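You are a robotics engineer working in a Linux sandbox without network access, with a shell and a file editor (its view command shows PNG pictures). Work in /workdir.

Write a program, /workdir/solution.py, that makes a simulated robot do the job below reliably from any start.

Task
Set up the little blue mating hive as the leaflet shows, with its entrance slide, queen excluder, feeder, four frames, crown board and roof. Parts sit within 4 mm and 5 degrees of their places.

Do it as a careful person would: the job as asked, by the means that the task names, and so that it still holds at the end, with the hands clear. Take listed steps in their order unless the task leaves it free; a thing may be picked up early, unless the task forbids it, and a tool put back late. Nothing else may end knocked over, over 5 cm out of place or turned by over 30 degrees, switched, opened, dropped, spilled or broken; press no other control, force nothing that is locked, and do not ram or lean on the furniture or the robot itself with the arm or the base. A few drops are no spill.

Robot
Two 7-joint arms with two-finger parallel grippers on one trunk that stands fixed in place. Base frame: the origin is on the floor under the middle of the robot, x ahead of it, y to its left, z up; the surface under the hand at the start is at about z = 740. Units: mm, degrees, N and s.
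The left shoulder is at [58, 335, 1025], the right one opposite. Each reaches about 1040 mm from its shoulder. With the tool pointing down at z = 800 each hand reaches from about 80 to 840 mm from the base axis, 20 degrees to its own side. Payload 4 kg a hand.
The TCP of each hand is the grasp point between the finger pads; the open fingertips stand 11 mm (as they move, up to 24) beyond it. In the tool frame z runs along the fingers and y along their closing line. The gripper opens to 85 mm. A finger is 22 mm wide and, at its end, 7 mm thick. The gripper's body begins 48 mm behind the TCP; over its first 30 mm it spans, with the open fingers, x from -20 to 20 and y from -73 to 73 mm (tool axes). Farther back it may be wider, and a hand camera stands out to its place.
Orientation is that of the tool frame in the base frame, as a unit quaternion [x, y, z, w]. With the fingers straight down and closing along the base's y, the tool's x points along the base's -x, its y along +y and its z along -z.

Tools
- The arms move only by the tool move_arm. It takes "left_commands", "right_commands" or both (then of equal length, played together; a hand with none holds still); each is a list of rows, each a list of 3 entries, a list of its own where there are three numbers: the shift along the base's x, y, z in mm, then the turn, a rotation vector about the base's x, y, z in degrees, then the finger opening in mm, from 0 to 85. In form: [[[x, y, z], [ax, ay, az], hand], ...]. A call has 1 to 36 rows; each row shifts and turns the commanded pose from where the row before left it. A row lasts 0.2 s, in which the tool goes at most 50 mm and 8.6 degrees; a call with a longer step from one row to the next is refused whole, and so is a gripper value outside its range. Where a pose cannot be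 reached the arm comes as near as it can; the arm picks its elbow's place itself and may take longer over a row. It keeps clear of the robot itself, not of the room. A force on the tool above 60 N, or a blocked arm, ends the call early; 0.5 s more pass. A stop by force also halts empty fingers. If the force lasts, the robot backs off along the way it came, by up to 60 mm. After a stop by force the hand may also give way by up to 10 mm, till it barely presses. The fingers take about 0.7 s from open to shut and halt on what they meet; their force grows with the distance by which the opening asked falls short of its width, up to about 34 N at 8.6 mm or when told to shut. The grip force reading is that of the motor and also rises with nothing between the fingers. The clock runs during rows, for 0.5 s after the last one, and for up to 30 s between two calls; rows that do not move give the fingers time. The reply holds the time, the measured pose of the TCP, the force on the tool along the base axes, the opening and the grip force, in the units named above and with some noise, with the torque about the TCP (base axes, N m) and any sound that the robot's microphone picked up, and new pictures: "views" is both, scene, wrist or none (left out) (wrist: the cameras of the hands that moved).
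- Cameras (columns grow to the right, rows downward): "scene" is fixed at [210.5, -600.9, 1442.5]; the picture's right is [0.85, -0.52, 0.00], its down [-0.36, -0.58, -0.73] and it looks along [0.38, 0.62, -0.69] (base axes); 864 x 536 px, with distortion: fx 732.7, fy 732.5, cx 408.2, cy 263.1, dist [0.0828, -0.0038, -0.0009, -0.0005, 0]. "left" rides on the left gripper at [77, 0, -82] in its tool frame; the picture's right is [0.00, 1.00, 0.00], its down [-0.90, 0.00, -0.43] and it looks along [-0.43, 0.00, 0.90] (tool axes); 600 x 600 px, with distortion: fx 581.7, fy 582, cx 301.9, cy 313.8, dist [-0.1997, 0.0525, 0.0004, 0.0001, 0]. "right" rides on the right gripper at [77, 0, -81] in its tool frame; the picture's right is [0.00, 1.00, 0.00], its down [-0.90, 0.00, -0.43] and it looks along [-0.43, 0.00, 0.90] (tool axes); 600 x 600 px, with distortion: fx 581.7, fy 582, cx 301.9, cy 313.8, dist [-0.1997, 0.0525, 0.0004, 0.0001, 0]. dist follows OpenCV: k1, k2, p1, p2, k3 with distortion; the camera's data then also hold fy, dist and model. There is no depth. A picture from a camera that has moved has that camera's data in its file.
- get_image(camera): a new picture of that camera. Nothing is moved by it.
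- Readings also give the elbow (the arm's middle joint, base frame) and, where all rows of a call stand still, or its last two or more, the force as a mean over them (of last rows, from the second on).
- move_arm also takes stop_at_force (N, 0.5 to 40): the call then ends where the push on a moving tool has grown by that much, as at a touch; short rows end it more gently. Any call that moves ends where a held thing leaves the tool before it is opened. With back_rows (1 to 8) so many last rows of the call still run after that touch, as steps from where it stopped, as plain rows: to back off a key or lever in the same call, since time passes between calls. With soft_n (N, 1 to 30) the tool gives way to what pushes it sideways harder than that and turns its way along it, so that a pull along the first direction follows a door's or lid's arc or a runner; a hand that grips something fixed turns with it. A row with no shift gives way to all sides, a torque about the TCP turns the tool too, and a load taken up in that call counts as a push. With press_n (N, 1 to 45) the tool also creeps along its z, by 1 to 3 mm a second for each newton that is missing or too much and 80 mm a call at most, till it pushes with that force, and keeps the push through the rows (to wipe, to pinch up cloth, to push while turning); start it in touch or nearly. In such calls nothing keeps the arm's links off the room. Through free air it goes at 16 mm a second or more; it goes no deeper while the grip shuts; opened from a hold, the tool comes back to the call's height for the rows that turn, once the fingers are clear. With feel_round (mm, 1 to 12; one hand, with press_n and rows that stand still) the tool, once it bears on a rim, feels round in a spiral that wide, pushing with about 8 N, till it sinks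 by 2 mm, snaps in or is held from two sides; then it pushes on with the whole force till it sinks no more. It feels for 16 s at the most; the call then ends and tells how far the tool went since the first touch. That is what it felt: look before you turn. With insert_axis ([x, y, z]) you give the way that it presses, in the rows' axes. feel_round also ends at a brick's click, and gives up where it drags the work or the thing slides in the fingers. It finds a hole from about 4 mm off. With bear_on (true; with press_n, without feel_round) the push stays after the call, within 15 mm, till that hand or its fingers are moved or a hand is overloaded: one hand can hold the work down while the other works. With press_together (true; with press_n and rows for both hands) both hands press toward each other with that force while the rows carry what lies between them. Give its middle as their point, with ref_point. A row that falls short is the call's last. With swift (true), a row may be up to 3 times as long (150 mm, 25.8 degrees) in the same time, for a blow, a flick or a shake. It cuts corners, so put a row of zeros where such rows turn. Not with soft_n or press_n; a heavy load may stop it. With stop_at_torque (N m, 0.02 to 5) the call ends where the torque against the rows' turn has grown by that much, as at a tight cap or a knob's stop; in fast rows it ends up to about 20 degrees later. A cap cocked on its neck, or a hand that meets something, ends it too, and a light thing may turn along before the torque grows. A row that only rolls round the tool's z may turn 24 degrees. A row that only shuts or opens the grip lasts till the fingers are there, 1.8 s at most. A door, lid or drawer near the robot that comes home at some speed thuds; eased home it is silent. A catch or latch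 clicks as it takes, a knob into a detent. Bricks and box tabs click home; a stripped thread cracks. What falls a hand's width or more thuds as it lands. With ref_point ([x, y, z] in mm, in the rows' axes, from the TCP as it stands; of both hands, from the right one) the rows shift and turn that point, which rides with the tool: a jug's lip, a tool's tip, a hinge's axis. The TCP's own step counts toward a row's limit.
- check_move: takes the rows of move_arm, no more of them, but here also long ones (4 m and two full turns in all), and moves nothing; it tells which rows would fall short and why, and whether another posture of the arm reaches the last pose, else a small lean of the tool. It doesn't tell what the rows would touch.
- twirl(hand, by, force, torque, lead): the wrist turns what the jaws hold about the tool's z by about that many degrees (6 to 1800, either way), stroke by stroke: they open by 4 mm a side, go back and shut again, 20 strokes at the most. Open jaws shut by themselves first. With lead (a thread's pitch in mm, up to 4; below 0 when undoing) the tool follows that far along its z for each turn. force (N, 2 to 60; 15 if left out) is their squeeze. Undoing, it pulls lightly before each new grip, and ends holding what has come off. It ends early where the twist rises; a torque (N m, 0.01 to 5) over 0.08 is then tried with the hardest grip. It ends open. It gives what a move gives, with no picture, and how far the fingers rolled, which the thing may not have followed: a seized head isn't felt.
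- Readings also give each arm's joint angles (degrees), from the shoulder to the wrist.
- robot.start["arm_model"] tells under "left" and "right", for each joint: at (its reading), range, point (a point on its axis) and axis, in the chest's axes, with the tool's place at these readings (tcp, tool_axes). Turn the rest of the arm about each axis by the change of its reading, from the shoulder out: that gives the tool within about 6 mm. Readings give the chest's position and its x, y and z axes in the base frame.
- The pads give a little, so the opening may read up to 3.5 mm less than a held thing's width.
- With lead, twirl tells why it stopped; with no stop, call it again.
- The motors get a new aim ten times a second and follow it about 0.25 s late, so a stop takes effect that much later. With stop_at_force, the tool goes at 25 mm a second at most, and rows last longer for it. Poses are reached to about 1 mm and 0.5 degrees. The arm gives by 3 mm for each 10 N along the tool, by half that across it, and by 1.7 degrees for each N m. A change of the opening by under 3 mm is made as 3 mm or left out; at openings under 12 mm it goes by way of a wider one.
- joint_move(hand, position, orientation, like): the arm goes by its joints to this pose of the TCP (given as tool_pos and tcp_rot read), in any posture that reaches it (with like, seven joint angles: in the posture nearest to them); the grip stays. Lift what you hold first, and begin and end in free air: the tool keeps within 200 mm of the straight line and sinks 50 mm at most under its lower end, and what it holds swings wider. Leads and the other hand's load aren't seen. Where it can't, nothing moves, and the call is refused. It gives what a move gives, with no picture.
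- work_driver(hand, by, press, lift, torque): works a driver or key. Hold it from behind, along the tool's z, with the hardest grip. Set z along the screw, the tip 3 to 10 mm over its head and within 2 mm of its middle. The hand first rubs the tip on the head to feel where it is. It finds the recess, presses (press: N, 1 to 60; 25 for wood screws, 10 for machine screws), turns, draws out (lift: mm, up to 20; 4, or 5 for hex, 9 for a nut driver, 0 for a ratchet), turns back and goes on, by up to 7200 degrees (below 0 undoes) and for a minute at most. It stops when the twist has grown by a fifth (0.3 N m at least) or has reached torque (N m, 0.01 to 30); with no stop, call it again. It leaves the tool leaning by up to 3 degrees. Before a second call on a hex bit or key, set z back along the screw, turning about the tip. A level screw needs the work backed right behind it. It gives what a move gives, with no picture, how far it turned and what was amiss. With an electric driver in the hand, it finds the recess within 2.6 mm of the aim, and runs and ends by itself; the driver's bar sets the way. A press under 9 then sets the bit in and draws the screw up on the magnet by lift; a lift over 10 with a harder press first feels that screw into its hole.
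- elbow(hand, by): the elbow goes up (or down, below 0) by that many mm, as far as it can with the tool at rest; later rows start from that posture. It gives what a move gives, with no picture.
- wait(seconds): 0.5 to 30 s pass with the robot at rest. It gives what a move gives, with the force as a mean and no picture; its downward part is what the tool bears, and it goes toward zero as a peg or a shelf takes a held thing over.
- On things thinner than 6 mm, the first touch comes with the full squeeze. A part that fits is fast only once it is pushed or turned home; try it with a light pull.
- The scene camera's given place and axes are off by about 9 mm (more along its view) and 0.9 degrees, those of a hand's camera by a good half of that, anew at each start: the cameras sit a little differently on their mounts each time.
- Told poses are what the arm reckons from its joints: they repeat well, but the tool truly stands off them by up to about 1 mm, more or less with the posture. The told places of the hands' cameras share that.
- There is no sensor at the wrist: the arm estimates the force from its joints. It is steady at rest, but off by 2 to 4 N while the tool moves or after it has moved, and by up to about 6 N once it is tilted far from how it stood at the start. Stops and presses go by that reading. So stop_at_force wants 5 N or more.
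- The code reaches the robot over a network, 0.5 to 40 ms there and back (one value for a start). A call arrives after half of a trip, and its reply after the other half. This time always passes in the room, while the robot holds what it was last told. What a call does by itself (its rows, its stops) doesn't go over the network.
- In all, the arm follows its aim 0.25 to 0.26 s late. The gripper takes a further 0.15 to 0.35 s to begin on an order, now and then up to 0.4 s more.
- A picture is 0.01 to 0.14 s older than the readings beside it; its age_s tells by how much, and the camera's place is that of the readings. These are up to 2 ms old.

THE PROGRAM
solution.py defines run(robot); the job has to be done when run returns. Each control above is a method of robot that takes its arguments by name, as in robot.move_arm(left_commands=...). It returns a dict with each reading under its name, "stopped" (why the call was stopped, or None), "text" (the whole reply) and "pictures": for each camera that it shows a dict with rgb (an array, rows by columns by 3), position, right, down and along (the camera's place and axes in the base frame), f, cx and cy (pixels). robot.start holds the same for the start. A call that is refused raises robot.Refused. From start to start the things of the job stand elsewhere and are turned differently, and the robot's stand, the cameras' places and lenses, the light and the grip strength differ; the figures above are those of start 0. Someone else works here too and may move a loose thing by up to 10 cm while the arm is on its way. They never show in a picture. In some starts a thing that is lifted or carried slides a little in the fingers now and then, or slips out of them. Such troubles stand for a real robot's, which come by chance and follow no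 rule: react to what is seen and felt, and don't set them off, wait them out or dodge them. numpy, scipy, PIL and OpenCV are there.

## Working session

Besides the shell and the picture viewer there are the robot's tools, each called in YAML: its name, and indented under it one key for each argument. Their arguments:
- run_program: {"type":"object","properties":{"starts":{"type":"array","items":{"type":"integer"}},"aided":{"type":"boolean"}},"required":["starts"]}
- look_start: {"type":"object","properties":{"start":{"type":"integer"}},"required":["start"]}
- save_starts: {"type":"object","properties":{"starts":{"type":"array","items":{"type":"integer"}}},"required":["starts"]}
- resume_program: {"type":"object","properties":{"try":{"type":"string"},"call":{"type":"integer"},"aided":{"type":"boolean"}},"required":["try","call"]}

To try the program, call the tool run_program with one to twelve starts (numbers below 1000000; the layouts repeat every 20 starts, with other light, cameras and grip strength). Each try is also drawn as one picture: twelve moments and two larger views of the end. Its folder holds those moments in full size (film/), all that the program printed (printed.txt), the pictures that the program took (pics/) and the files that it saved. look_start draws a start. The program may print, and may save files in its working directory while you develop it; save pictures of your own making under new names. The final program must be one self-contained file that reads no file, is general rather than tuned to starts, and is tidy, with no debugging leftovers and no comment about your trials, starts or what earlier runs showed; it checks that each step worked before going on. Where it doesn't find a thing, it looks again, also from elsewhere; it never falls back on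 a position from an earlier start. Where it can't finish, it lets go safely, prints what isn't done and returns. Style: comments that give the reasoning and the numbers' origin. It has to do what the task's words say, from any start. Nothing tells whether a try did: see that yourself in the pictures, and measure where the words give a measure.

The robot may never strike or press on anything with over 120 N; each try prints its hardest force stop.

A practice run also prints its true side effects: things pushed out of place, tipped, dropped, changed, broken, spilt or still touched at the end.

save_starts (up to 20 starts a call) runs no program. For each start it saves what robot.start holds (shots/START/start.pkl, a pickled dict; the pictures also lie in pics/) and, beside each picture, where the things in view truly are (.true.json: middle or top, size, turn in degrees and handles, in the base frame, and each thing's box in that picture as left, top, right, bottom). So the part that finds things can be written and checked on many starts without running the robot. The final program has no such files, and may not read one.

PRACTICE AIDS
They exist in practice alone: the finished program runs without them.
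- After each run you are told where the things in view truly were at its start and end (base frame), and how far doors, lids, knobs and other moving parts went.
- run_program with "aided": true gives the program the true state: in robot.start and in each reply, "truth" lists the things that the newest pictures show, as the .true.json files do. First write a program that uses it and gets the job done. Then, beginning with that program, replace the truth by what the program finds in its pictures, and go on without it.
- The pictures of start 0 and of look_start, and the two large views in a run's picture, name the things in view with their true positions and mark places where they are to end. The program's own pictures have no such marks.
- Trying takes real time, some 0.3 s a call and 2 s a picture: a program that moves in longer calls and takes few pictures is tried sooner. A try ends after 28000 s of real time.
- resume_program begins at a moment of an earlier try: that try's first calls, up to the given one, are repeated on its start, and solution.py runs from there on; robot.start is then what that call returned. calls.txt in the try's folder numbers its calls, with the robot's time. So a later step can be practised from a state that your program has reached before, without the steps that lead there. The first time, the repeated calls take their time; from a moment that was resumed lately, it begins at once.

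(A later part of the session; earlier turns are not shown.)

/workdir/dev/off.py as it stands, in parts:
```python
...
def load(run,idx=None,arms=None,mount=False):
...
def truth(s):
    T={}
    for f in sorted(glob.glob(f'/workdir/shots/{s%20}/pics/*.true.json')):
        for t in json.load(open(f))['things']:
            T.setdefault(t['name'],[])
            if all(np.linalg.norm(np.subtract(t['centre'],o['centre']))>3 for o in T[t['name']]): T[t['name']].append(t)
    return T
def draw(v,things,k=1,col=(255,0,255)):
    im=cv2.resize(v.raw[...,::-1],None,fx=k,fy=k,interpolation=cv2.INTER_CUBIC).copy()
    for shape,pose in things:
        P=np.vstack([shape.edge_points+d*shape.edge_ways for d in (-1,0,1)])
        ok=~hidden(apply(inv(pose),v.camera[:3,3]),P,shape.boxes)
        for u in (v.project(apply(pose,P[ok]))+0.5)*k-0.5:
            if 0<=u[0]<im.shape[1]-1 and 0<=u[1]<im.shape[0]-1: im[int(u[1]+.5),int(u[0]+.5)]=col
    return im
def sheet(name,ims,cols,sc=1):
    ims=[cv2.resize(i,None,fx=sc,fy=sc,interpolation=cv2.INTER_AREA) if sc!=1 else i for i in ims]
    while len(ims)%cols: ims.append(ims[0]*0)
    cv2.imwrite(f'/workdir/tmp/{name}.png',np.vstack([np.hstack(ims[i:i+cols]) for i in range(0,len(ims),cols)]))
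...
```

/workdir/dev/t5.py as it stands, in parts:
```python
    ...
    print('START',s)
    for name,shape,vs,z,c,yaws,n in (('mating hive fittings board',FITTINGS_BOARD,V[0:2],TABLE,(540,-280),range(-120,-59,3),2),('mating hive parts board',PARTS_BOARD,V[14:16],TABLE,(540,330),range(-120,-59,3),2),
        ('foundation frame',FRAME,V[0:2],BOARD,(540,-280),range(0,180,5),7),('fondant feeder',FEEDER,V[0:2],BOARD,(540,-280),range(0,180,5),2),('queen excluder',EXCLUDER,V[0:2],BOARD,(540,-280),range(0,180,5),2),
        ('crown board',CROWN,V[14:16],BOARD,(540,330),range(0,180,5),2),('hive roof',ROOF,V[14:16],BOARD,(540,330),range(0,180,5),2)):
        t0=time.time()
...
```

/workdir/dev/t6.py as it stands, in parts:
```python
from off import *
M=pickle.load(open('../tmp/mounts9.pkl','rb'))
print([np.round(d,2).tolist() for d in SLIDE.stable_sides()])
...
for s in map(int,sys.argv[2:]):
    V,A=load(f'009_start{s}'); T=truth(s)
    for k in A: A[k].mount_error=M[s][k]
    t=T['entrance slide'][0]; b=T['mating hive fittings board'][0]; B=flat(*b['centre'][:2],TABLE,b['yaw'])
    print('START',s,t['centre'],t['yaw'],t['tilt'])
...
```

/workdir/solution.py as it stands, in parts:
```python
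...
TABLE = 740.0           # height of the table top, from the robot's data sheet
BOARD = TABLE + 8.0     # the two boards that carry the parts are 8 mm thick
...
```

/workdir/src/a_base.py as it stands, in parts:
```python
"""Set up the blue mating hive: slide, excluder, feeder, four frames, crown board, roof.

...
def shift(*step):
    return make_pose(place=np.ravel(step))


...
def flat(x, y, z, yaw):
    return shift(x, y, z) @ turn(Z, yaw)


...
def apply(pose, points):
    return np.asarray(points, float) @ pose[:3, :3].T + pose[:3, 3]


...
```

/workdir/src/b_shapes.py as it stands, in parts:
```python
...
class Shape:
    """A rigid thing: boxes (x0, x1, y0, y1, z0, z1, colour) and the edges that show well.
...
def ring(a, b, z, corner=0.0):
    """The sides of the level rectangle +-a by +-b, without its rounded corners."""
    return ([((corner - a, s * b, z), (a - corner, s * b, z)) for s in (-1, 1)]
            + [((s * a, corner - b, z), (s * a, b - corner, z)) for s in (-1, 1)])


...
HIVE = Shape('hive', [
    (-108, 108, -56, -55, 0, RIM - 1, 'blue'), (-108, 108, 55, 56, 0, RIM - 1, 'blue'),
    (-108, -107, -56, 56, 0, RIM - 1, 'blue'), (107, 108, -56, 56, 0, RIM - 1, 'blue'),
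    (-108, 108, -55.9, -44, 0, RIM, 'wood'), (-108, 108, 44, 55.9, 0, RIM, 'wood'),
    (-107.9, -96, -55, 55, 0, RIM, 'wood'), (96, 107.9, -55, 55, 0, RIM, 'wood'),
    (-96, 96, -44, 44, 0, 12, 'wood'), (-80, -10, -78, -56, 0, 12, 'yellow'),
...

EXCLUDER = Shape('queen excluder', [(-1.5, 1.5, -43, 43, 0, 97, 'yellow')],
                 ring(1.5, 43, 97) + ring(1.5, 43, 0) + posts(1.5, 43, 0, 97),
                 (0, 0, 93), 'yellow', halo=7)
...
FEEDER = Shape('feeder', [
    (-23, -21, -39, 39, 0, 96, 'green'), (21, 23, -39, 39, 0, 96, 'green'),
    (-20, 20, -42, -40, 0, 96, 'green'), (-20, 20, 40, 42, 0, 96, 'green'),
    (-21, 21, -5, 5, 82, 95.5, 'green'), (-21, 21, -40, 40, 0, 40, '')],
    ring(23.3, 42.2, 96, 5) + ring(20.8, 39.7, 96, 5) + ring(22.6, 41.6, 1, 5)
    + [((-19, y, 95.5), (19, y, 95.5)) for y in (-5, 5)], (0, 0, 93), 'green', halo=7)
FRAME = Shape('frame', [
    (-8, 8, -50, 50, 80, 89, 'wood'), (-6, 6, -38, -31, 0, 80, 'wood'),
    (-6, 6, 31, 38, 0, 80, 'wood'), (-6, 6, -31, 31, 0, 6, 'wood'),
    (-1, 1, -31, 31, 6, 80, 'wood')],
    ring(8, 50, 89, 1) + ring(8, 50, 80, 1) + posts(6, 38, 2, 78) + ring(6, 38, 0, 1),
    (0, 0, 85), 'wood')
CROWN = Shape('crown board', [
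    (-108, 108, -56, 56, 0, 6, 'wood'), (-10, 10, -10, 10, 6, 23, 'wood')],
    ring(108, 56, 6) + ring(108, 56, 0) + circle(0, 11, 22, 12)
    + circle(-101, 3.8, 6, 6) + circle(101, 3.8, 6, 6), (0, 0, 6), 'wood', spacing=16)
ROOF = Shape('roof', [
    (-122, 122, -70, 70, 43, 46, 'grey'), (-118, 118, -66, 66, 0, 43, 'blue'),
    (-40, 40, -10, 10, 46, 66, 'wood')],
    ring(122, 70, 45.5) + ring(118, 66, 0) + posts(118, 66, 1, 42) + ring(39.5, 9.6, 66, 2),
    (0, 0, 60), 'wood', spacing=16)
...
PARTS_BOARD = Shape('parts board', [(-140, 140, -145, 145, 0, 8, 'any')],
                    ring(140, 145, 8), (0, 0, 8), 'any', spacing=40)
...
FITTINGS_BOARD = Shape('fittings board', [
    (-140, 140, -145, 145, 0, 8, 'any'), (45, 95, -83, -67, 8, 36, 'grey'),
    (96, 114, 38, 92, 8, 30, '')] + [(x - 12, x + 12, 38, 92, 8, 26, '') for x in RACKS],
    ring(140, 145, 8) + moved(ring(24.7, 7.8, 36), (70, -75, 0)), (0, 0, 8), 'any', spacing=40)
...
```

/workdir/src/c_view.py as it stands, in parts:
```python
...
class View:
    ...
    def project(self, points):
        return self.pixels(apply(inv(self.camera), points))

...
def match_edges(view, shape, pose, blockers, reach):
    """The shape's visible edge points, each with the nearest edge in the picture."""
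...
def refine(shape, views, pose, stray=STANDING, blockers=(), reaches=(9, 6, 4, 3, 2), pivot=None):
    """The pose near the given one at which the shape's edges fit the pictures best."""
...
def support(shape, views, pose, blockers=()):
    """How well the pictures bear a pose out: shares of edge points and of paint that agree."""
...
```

```bash
cd /workdir/dev && cat > t7.py <<'EOF'
from off import *
from collections import defaultdict
M=pickle.load(open('../tmp/mounts9.pkl','rb'))
S=defaultdict(lambda: defaultdict(list)); ims=[]
def edge_id(shape):
    ids=np.zeros(len(shape.edge_points),int)
    for i in range(1,len(ids)):
        d=shape.edge_points[i]-shape.edge_points[i-1]
        ids[i]=ids[i-1]+(not(np.allclose(shape.edge_ways[i],shape.edge_ways[i-1]) and norm(np.cross(d,shape.edge_ways[i]))<1e-6 and norm(d)<4))
    return ids
for s in (0,1,2,7,8,10,13,16,17):
    V,A=load(f'009_start{s}'); T=truth(s)
    for k in A: A[k].mount_error=M[s][k]
    W=[]
    for name,shape,z,vs in (('mating hive',HIVE,TABLE,V[3:9]),('mating hive fittings board',FITTINGS_BOARD,TABLE,V[0:3]),('mating hive parts board',PARTS_BOARD,TABLE,V[14:16]),('foundation frame',FRAME,BOARD,V[0:3]),('fondant feeder',FEEDER,BOARD,V[0:4]),('queen excluder',EXCLUDER,BOARD,V[0:3]),('crown board',CROWN,BOARD,V[14:16]),('hive roof',ROOF,BOARD,V[14:16])):
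        for t in T[name]: W.append([shape,flat(*t['centre'][:2],z,t['yaw'])@shift(0,11*(shape is HIVE),0),vs])
    o=[]
    for w in W:
        shape,p,vs=w; bl=[(a.boxes,b) for a,b,_ in W if b is not p]
        p=refine(shape,vs,p,(3,3,2,1,1,1),bl,(4,3,2)); q=support(shape,vs,p,bl); o.append(f'{shape.name[:6]} {q[0]:.2f}/{q[1]:.2f}')
        ids=edge_id(shape)
        for v in vs:
            P,_,_,wt,off=match_edges(v,shape,p,bl,4)
            for a,b,c in zip(P,wt,off):
                i=ids[np.argmin(norm(shape.edge_points-a,axis=1))]; S[shape.name][i].append((b>0 and abs(c)<1.7,b))
        if shape is FEEDER and s in (0,7,10,13): 
            for v in vs[:3]:
                c=v.project(apply(p,shape.middle)).astype(int).clip(100,500)*2; ims.append(draw(v,[(shape,p)],2)[c[1]-200:c[1]+200,c[0]-200:c[0]+200])
    print(s,' '.join(o))
for shape in (HIVE,FRAME,FEEDER,EXCLUDER,ROOF,FITTINGS_BOARD):
    ids=edge_id(shape); print(shape.name)
    for i,l in sorted(S[shape.name].items()):
        l=np.array(l,float)
        if l[:,0].mean()<0.85: print('   ',shape.edge_points[ids==i][0],shape.edge_points[ids==i][-1],len(l),l.mean(0).round(2).tolist())
sheet('a',ims,4)
EOF
python3 t7.py
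```

```text
0 hive 0.96/0.73 fittin 0.98/0.99 parts  0.93/0.98 frame 0.96/0.96 frame 0.89/0.98 frame 0.91/0.99 frame 0.98/1.00 feeder 0.94/0.74 queen  0.86/0.73 crown  0.98/1.00 roof 0.87/0.86
1 hive 0.97/0.73 fittin 0.93/0.99 parts  0.83/0.97 frame 0.88/0.98 frame 0.97/0.99 frame 0.90/0.99 frame 0.87/0.99 feeder 0.91/0.70 queen  0.80/0.61 crown  0.98/1.00 roof 0.88/0.98
2 hive 0.96/0.75 fittin 0.88/0.99 parts  0.95/0.95 frame 0.92/0.96 frame 0.97/0.99 frame 0.98/1.00 frame 0.93/0.99 feeder 0.85/0.70 queen  0.96/0.34 crown  0.94/1.00 roof 0.90/0.86
7 hive 0.91/0.77 fittin 0.92/0.99 parts  0.95/0.98 frame 0.89/0.97 frame 0.88/0.99 frame 0.96/0.98 frame 0.95/0.99 feeder 0.87/0.79 queen  0.71/0.76 crown  0.96/0.98 roof 0.80/0.93
8 hive 0.90/0.75 fittin 0.93/0.99 parts  0.98/0.98 frame 0.94/0.99 frame 0.96/0.99 frame 0.89/0.98 frame 0.90/1.00 feeder 0.89/0.78 queen  0.97/0.68 crown  0.93/0.99 roof 0.91/0.92
10 hive 0.98/0.70 fittin 0.95/0.99 parts  0.90/0.97 frame 0.85/0.99 frame 0.91/1.00 frame 0.97/1.00 frame 0.88/1.00 feeder 0.80/0.82 queen  0.72/0.65 crown  0.97/0.99 roof 0.94/0.92
13 hive 0.91/0.77 fittin 0.95/0.99 parts  0.98/0.99 frame 0.95/0.91 frame 0.94/1.00 frame 0.89/1.00 frame 0.96/1.00 feeder 0.80/0.72 queen  0.88/0.55 crown  0.98/0.97 roof 0.93/0.98
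16 hive 0.87/0.71 fittin 0.89/0.99 parts  0.91/0.97 frame 0.94/0.95 frame 0.83/0.97 frame 0.95/0.99 frame 0.91/0.98 feeder 0.82/0.59 queen  0.81/0.23 crown  0.98/0.98 roof 0.92/0.98
17 hive 0.98/0.68 fittin 0.89/0.99 parts  0.96/0.97 frame 0.95/0.93 frame 0.91/0.93 frame 0.92/0.98 frame 0.97/0.99 feeder 0.76/0.82 queen  0.90/0.53 crown  0.97/0.99 roof 0.97/0.98
hive
    [ 34.3 -39.   22.9] [ 34.3 -39.  102.1] 969 [0.85, 0.94]
frame
    [ -8. -46.  80.] [-8. 46. 80.] 1116 [0.73, 0.9]
    [  8. -46.  80.] [ 8. 46. 80.] 2181 [0.84, 0.98]
    [ -6. -34.   0.] [-6. 34.  0.] 3 [0.67, 1.0]
feeder
    [-15.5 -42.2  96. ] [ 15.5 -42.2  96. ] 193 [0.83, 0.99]
    [ 23.3 -34.2  96. ] [23.3 34.2 96. ] 578 [0.77, 0.97]
    [-14.7 -41.6   1. ] [ 14.7 -41.6   1. ] 76 [0.62, 0.98]
    [-14.7  41.6   1. ] [14.7 41.6  1. ] 50 [0.42, 0.96]
    [-22.6 -33.7   1. ] [-22.6  33.7   1. ] 133 [0.67, 0.97]
    [ 22.6 -33.7   1. ] [22.6 33.7  1. ] 114 [0.79, 0.92]
queen excluder
    [ -0.5 -43.   97. ] [  0.5 -43.   97. ] 50 [0.44, 0.88]
    [ -1.5 -40.   97. ] [-1.5 40.  97. ] 716 [0.84, 1.0]
    [ -1.5 -43.    2.9] [ -1.5 -43.   94.1] 766 [0.84, 0.99]
roof
    [-122.   -67.    45.5] [-122.    67.    45.5] 776 [0.83, 1.0]
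    [-115.  -66.    0.] [115. -66.   0.] 80 [0.8, 1.0]
fittings board
    [ 45.3 -80.2  36. ] [ 45.3 -69.8  36. ] 129 [0.72, 0.73]
    [ 94.7 -80.2  36. ] [ 94.7 -69.8  36. ] 119 [0.79, 0.81]
```

View /workdir/tmp/a.png

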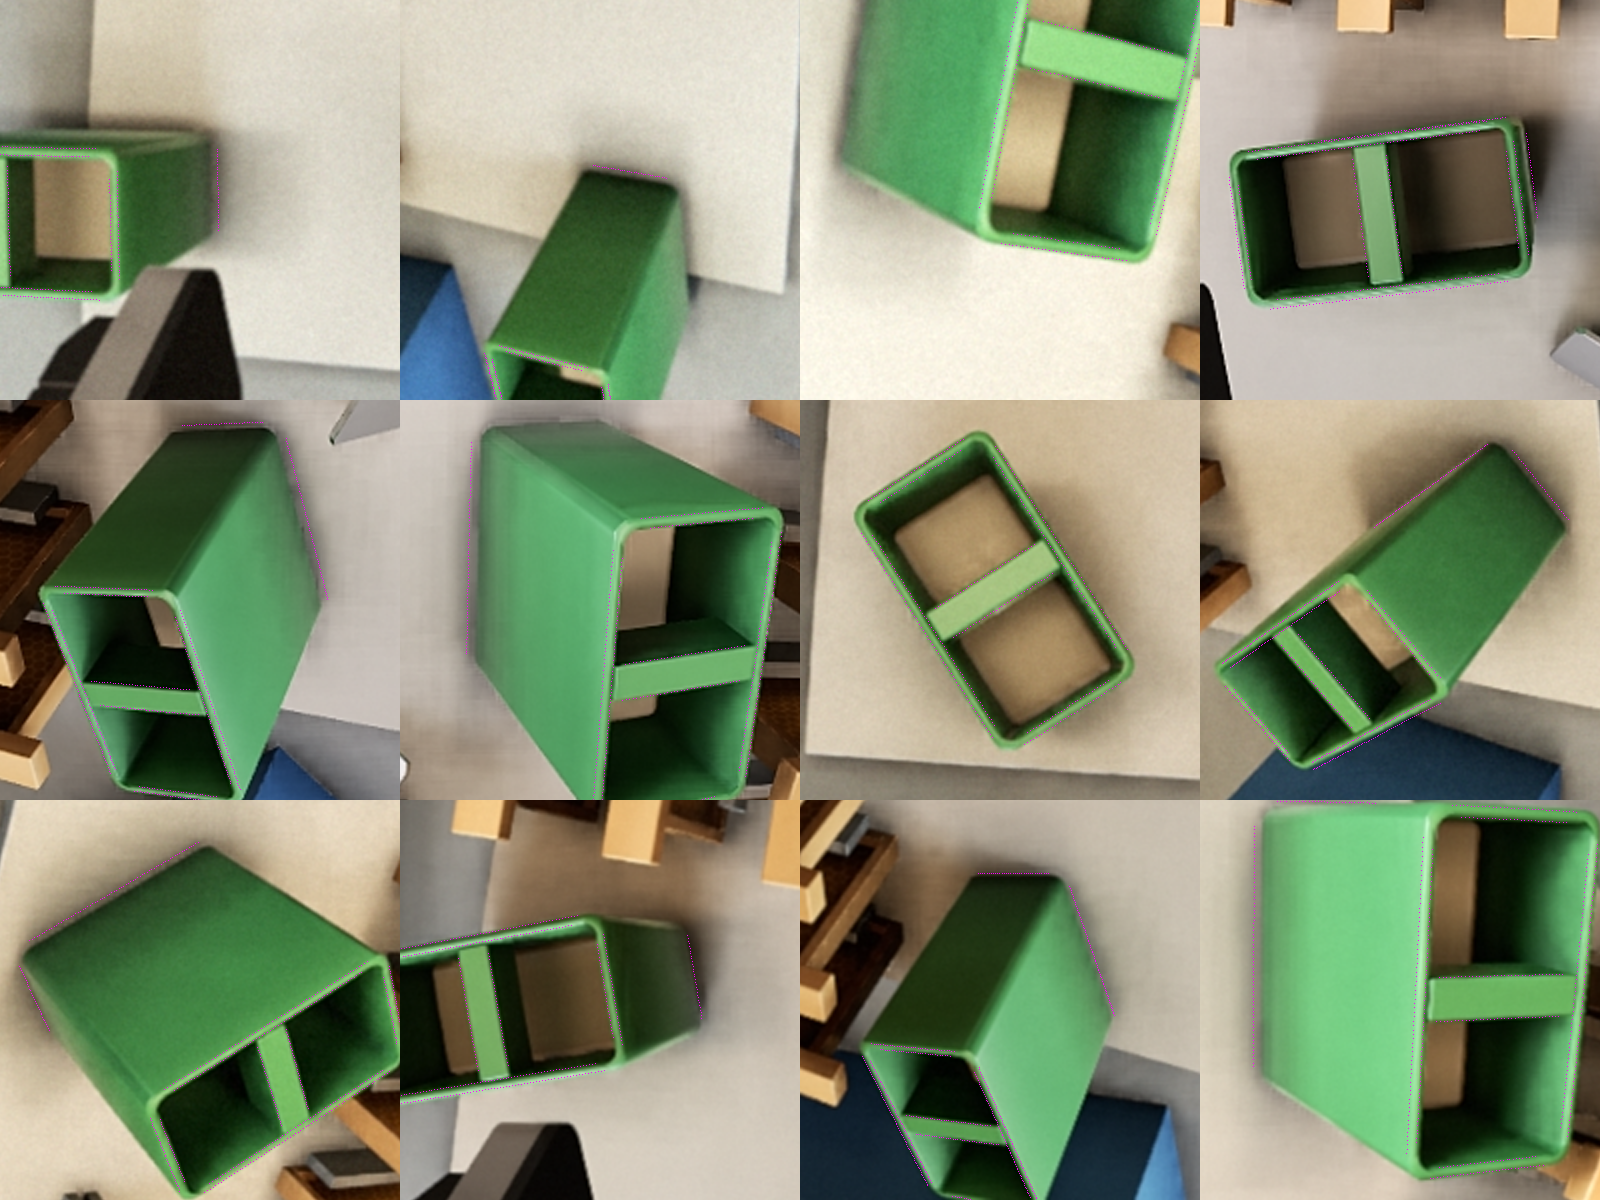

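```bash
cd /workdir/dev && cat > t8.py <<'EOF'
from off import *
M=pickle.load(open('../tmp/mounts9.pkl','rb'))
D=[]
for s in (0,1,2,7,8,10,13,16):
    V,A=load(f'009_start{s}',range(0,9)); T=truth(s)
    for k in A: A[k].mount_error=M[s][k]
    t=T['fondant feeder'][0]; D.append((V[:9],flat(*t['centre'][:2],BOARD,t['yaw'])))
def mk(a,b,c,d,e,f):
    return Shape('f',[(-min(a,e)+.2,min(a,e)-.2,-min(b,f)+.2,min(b,f)-.2,0,40,'')]+[tuple(x.ravel())+('green',) for x in np.array([[(-22,-21),(-38,38),(40,96)],[(21,22),(-38,38),(40,96)],[(-20,20),(-41,-40),(40,96)],[(-20,20),(40,41),(40,96)],[(-21,21),(-5,5),(66,95.5)]])],
      ring(a,b,96,5)+ring(c,d,96,5)+ring(e,f,1,5)+[((-19, y, 95.5), (19, y, 95.5)) for y in (-5, 5)],(0,0,93),'green')
x=np.array([23.3,42.2,20.8,39.7,21.3,40.3])
for it in range(4):
    sh=mk(*x); R=[[] for _ in range(6)]; q=[]
    for V,p in D:
        p=refine(sh,V[:4],p,(3,3,1,.5,.5,1),(),(4,3,2)); q.append(support(sh,V[:4],p)[0])
        for v in V[:4]:
            P,found,n,w,off=match_edges(v,sh,p,(),4)
            for k in range(6):
                ax=k%2; z=1 if k>=4 else 96
                m=(abs(abs(P[:,ax])-x[k])<0.01)&(abs(P[:,2]-z)<0.01)&(w>0.3)
                if m.any():
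                    Q=P[m].copy(); Q[:,ax]+=np.sign(Q[:,ax]); g=((v.project(apply(p,Q))-v.project(apply(p,P[m])))*n[m]).sum(1)
                    R[k]+=list((off[m]/g)[abs(g)>0.7])
    d=np.array([np.median(r) for r in R]); x+=d; print(x.round(2).tolist(),np.round(q,2).tolist())
EOF
python3 t8.py
python3 - <<'EOF'
from off import *
for s in range(20):
    T=truth(s); f=T['mating hive fittings board'][0]; p=T['mating hive parts board'][0]; h=T['mating hive'][0]
    L=[t for n,ts in T.items() for t in ts if 'leaf' in n or 'guide' in n or 'card' in n]
    print(s,'fit',f['centre'][:2],f['yaw'],'parts',p['centre'][:2],p['yaw'],'hive',h['centre'][:2],h['yaw'],'leaf',[(t['centre'][:2],t['yaw']) for t in L],'feeder',T['fondant feeder'][0]['centre'][:2])
EOF
```

```text
[23.13, 42.26, 20.74, 39.7, 21.03, 40.22] [0.96, 0.9, 0.94, 0.92, 0.91, 0.88, 0.84, 0.73]
[23.12, 42.27, 20.72, 39.68, 20.93, 40.17] [0.96, 0.89, 0.94, 0.92, 0.92, 0.84, 0.83, 0.81]
[23.13, 42.27, 20.71, 39.69, 20.86, 40.15] [0.96, 0.9, 0.93, 0.92, 0.92, 0.81, 0.83, 0.84]
[23.13, 42.27, 20.71, 39.69, 20.81, 40.14] [0.96, 0.9, 0.93, 0.92, 0.92, 0.81, 0.83, 0.85]
0 fit [556.0, -217.0] -88.0 parts [534.0, 390.0] -93.0 hive [614.0, 82.0] 98.0 leaf [] feeder [468.0, -94.0]
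1 fit [556.0, -182.0] -88.0 parts [541.0, 441.0] -95.0 hive [581.0, 148.0] 98.0 leaf [] feeder [491.0, -98.0]
2 fit [488.0, -315.0] -91.0 parts [481.0, 245.0] -88.0 hive [596.0, -29.0] -95.0 leaf [] feeder [418.0, -254.0]
3 fit [489.0, -269.0] -94.0 parts [496.0, 340.0] -83.0 hive [526.0, 26.0] 162.0 leaf [([835.0, -33.0], -81.0)] feeder [396.0, -172.0]
4 fit [542.0, -299.0] -88.0 parts [545.0, 275.0] -90.0 hive [617.0, -17.0] 172.0 leaf [] feeder [492.0, -227.0]
5 fit [445.0, -315.0] -90.0 parts [444.0, 282.0] -92.0 hive [456.0, 0.0] -34.0 leaf [([784.0, -14.0], -99.0)] feeder [400.0, -186.0]
6 fit [495.0, -315.0] -90.0 parts [483.0, 262.0] -84.0 hive [567.0, -38.0] -90.0 leaf [([808.0, -8.0], -76.0)] feeder [454.0, -209.0]
7 fit [538.0, -264.0] -86.0 parts [548.0, 331.0] -100.0 hive [513.0, 28.0] -133.0 leaf [] feeder [497.0, -219.0]
8 fit [581.0, -192.0] -95.0 parts [583.0, 377.0] -87.0 hive [666.0, 86.0] -17.0 leaf [] feeder [537.0, -133.0]
9 fit [547.0, -372.0] -89.0 parts [537.0, 233.0] -96.0 hive [552.0, -106.0] -159.0 leaf [([867.0, -80.0], -107.0)] feeder [498.0, -312.0]
10 fit [654.0, -318.0] -88.0 parts [647.0, 257.0] -84.0 hive [592.0, -39.0] -96.0 leaf [] feeder [565.0, -256.0]
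11 fit [495.0, -265.0] -90.0 parts [488.0, 325.0] -87.0 hive [458.0, 22.0] -136.0 leaf [([827.0, -67.0], -73.0)] feeder [422.0, -191.0]
12 fit [537.0, -200.0] -94.0 parts [540.0, 378.0] -91.0 hive [654.0, 94.0] 74.0 leaf [] feeder [484.0, -73.0]
13 fit [530.0, -218.0] -94.0 parts [548.0, 370.0] -88.0 hive [543.0, 48.0] -171.0 leaf [([878.0, 93.0], -92.0)] feeder [500.0, -126.0]
14 fit [587.0, -312.0] -92.0 parts [595.0, 288.0] -97.0 hive [659.0, 20.0] -3.0 leaf [] feeder [512.0, -198.0]Traceback (most recent call last):
  File "<stdin>", line 3, in <module>
KeyError: 'mating hive parts board'
```

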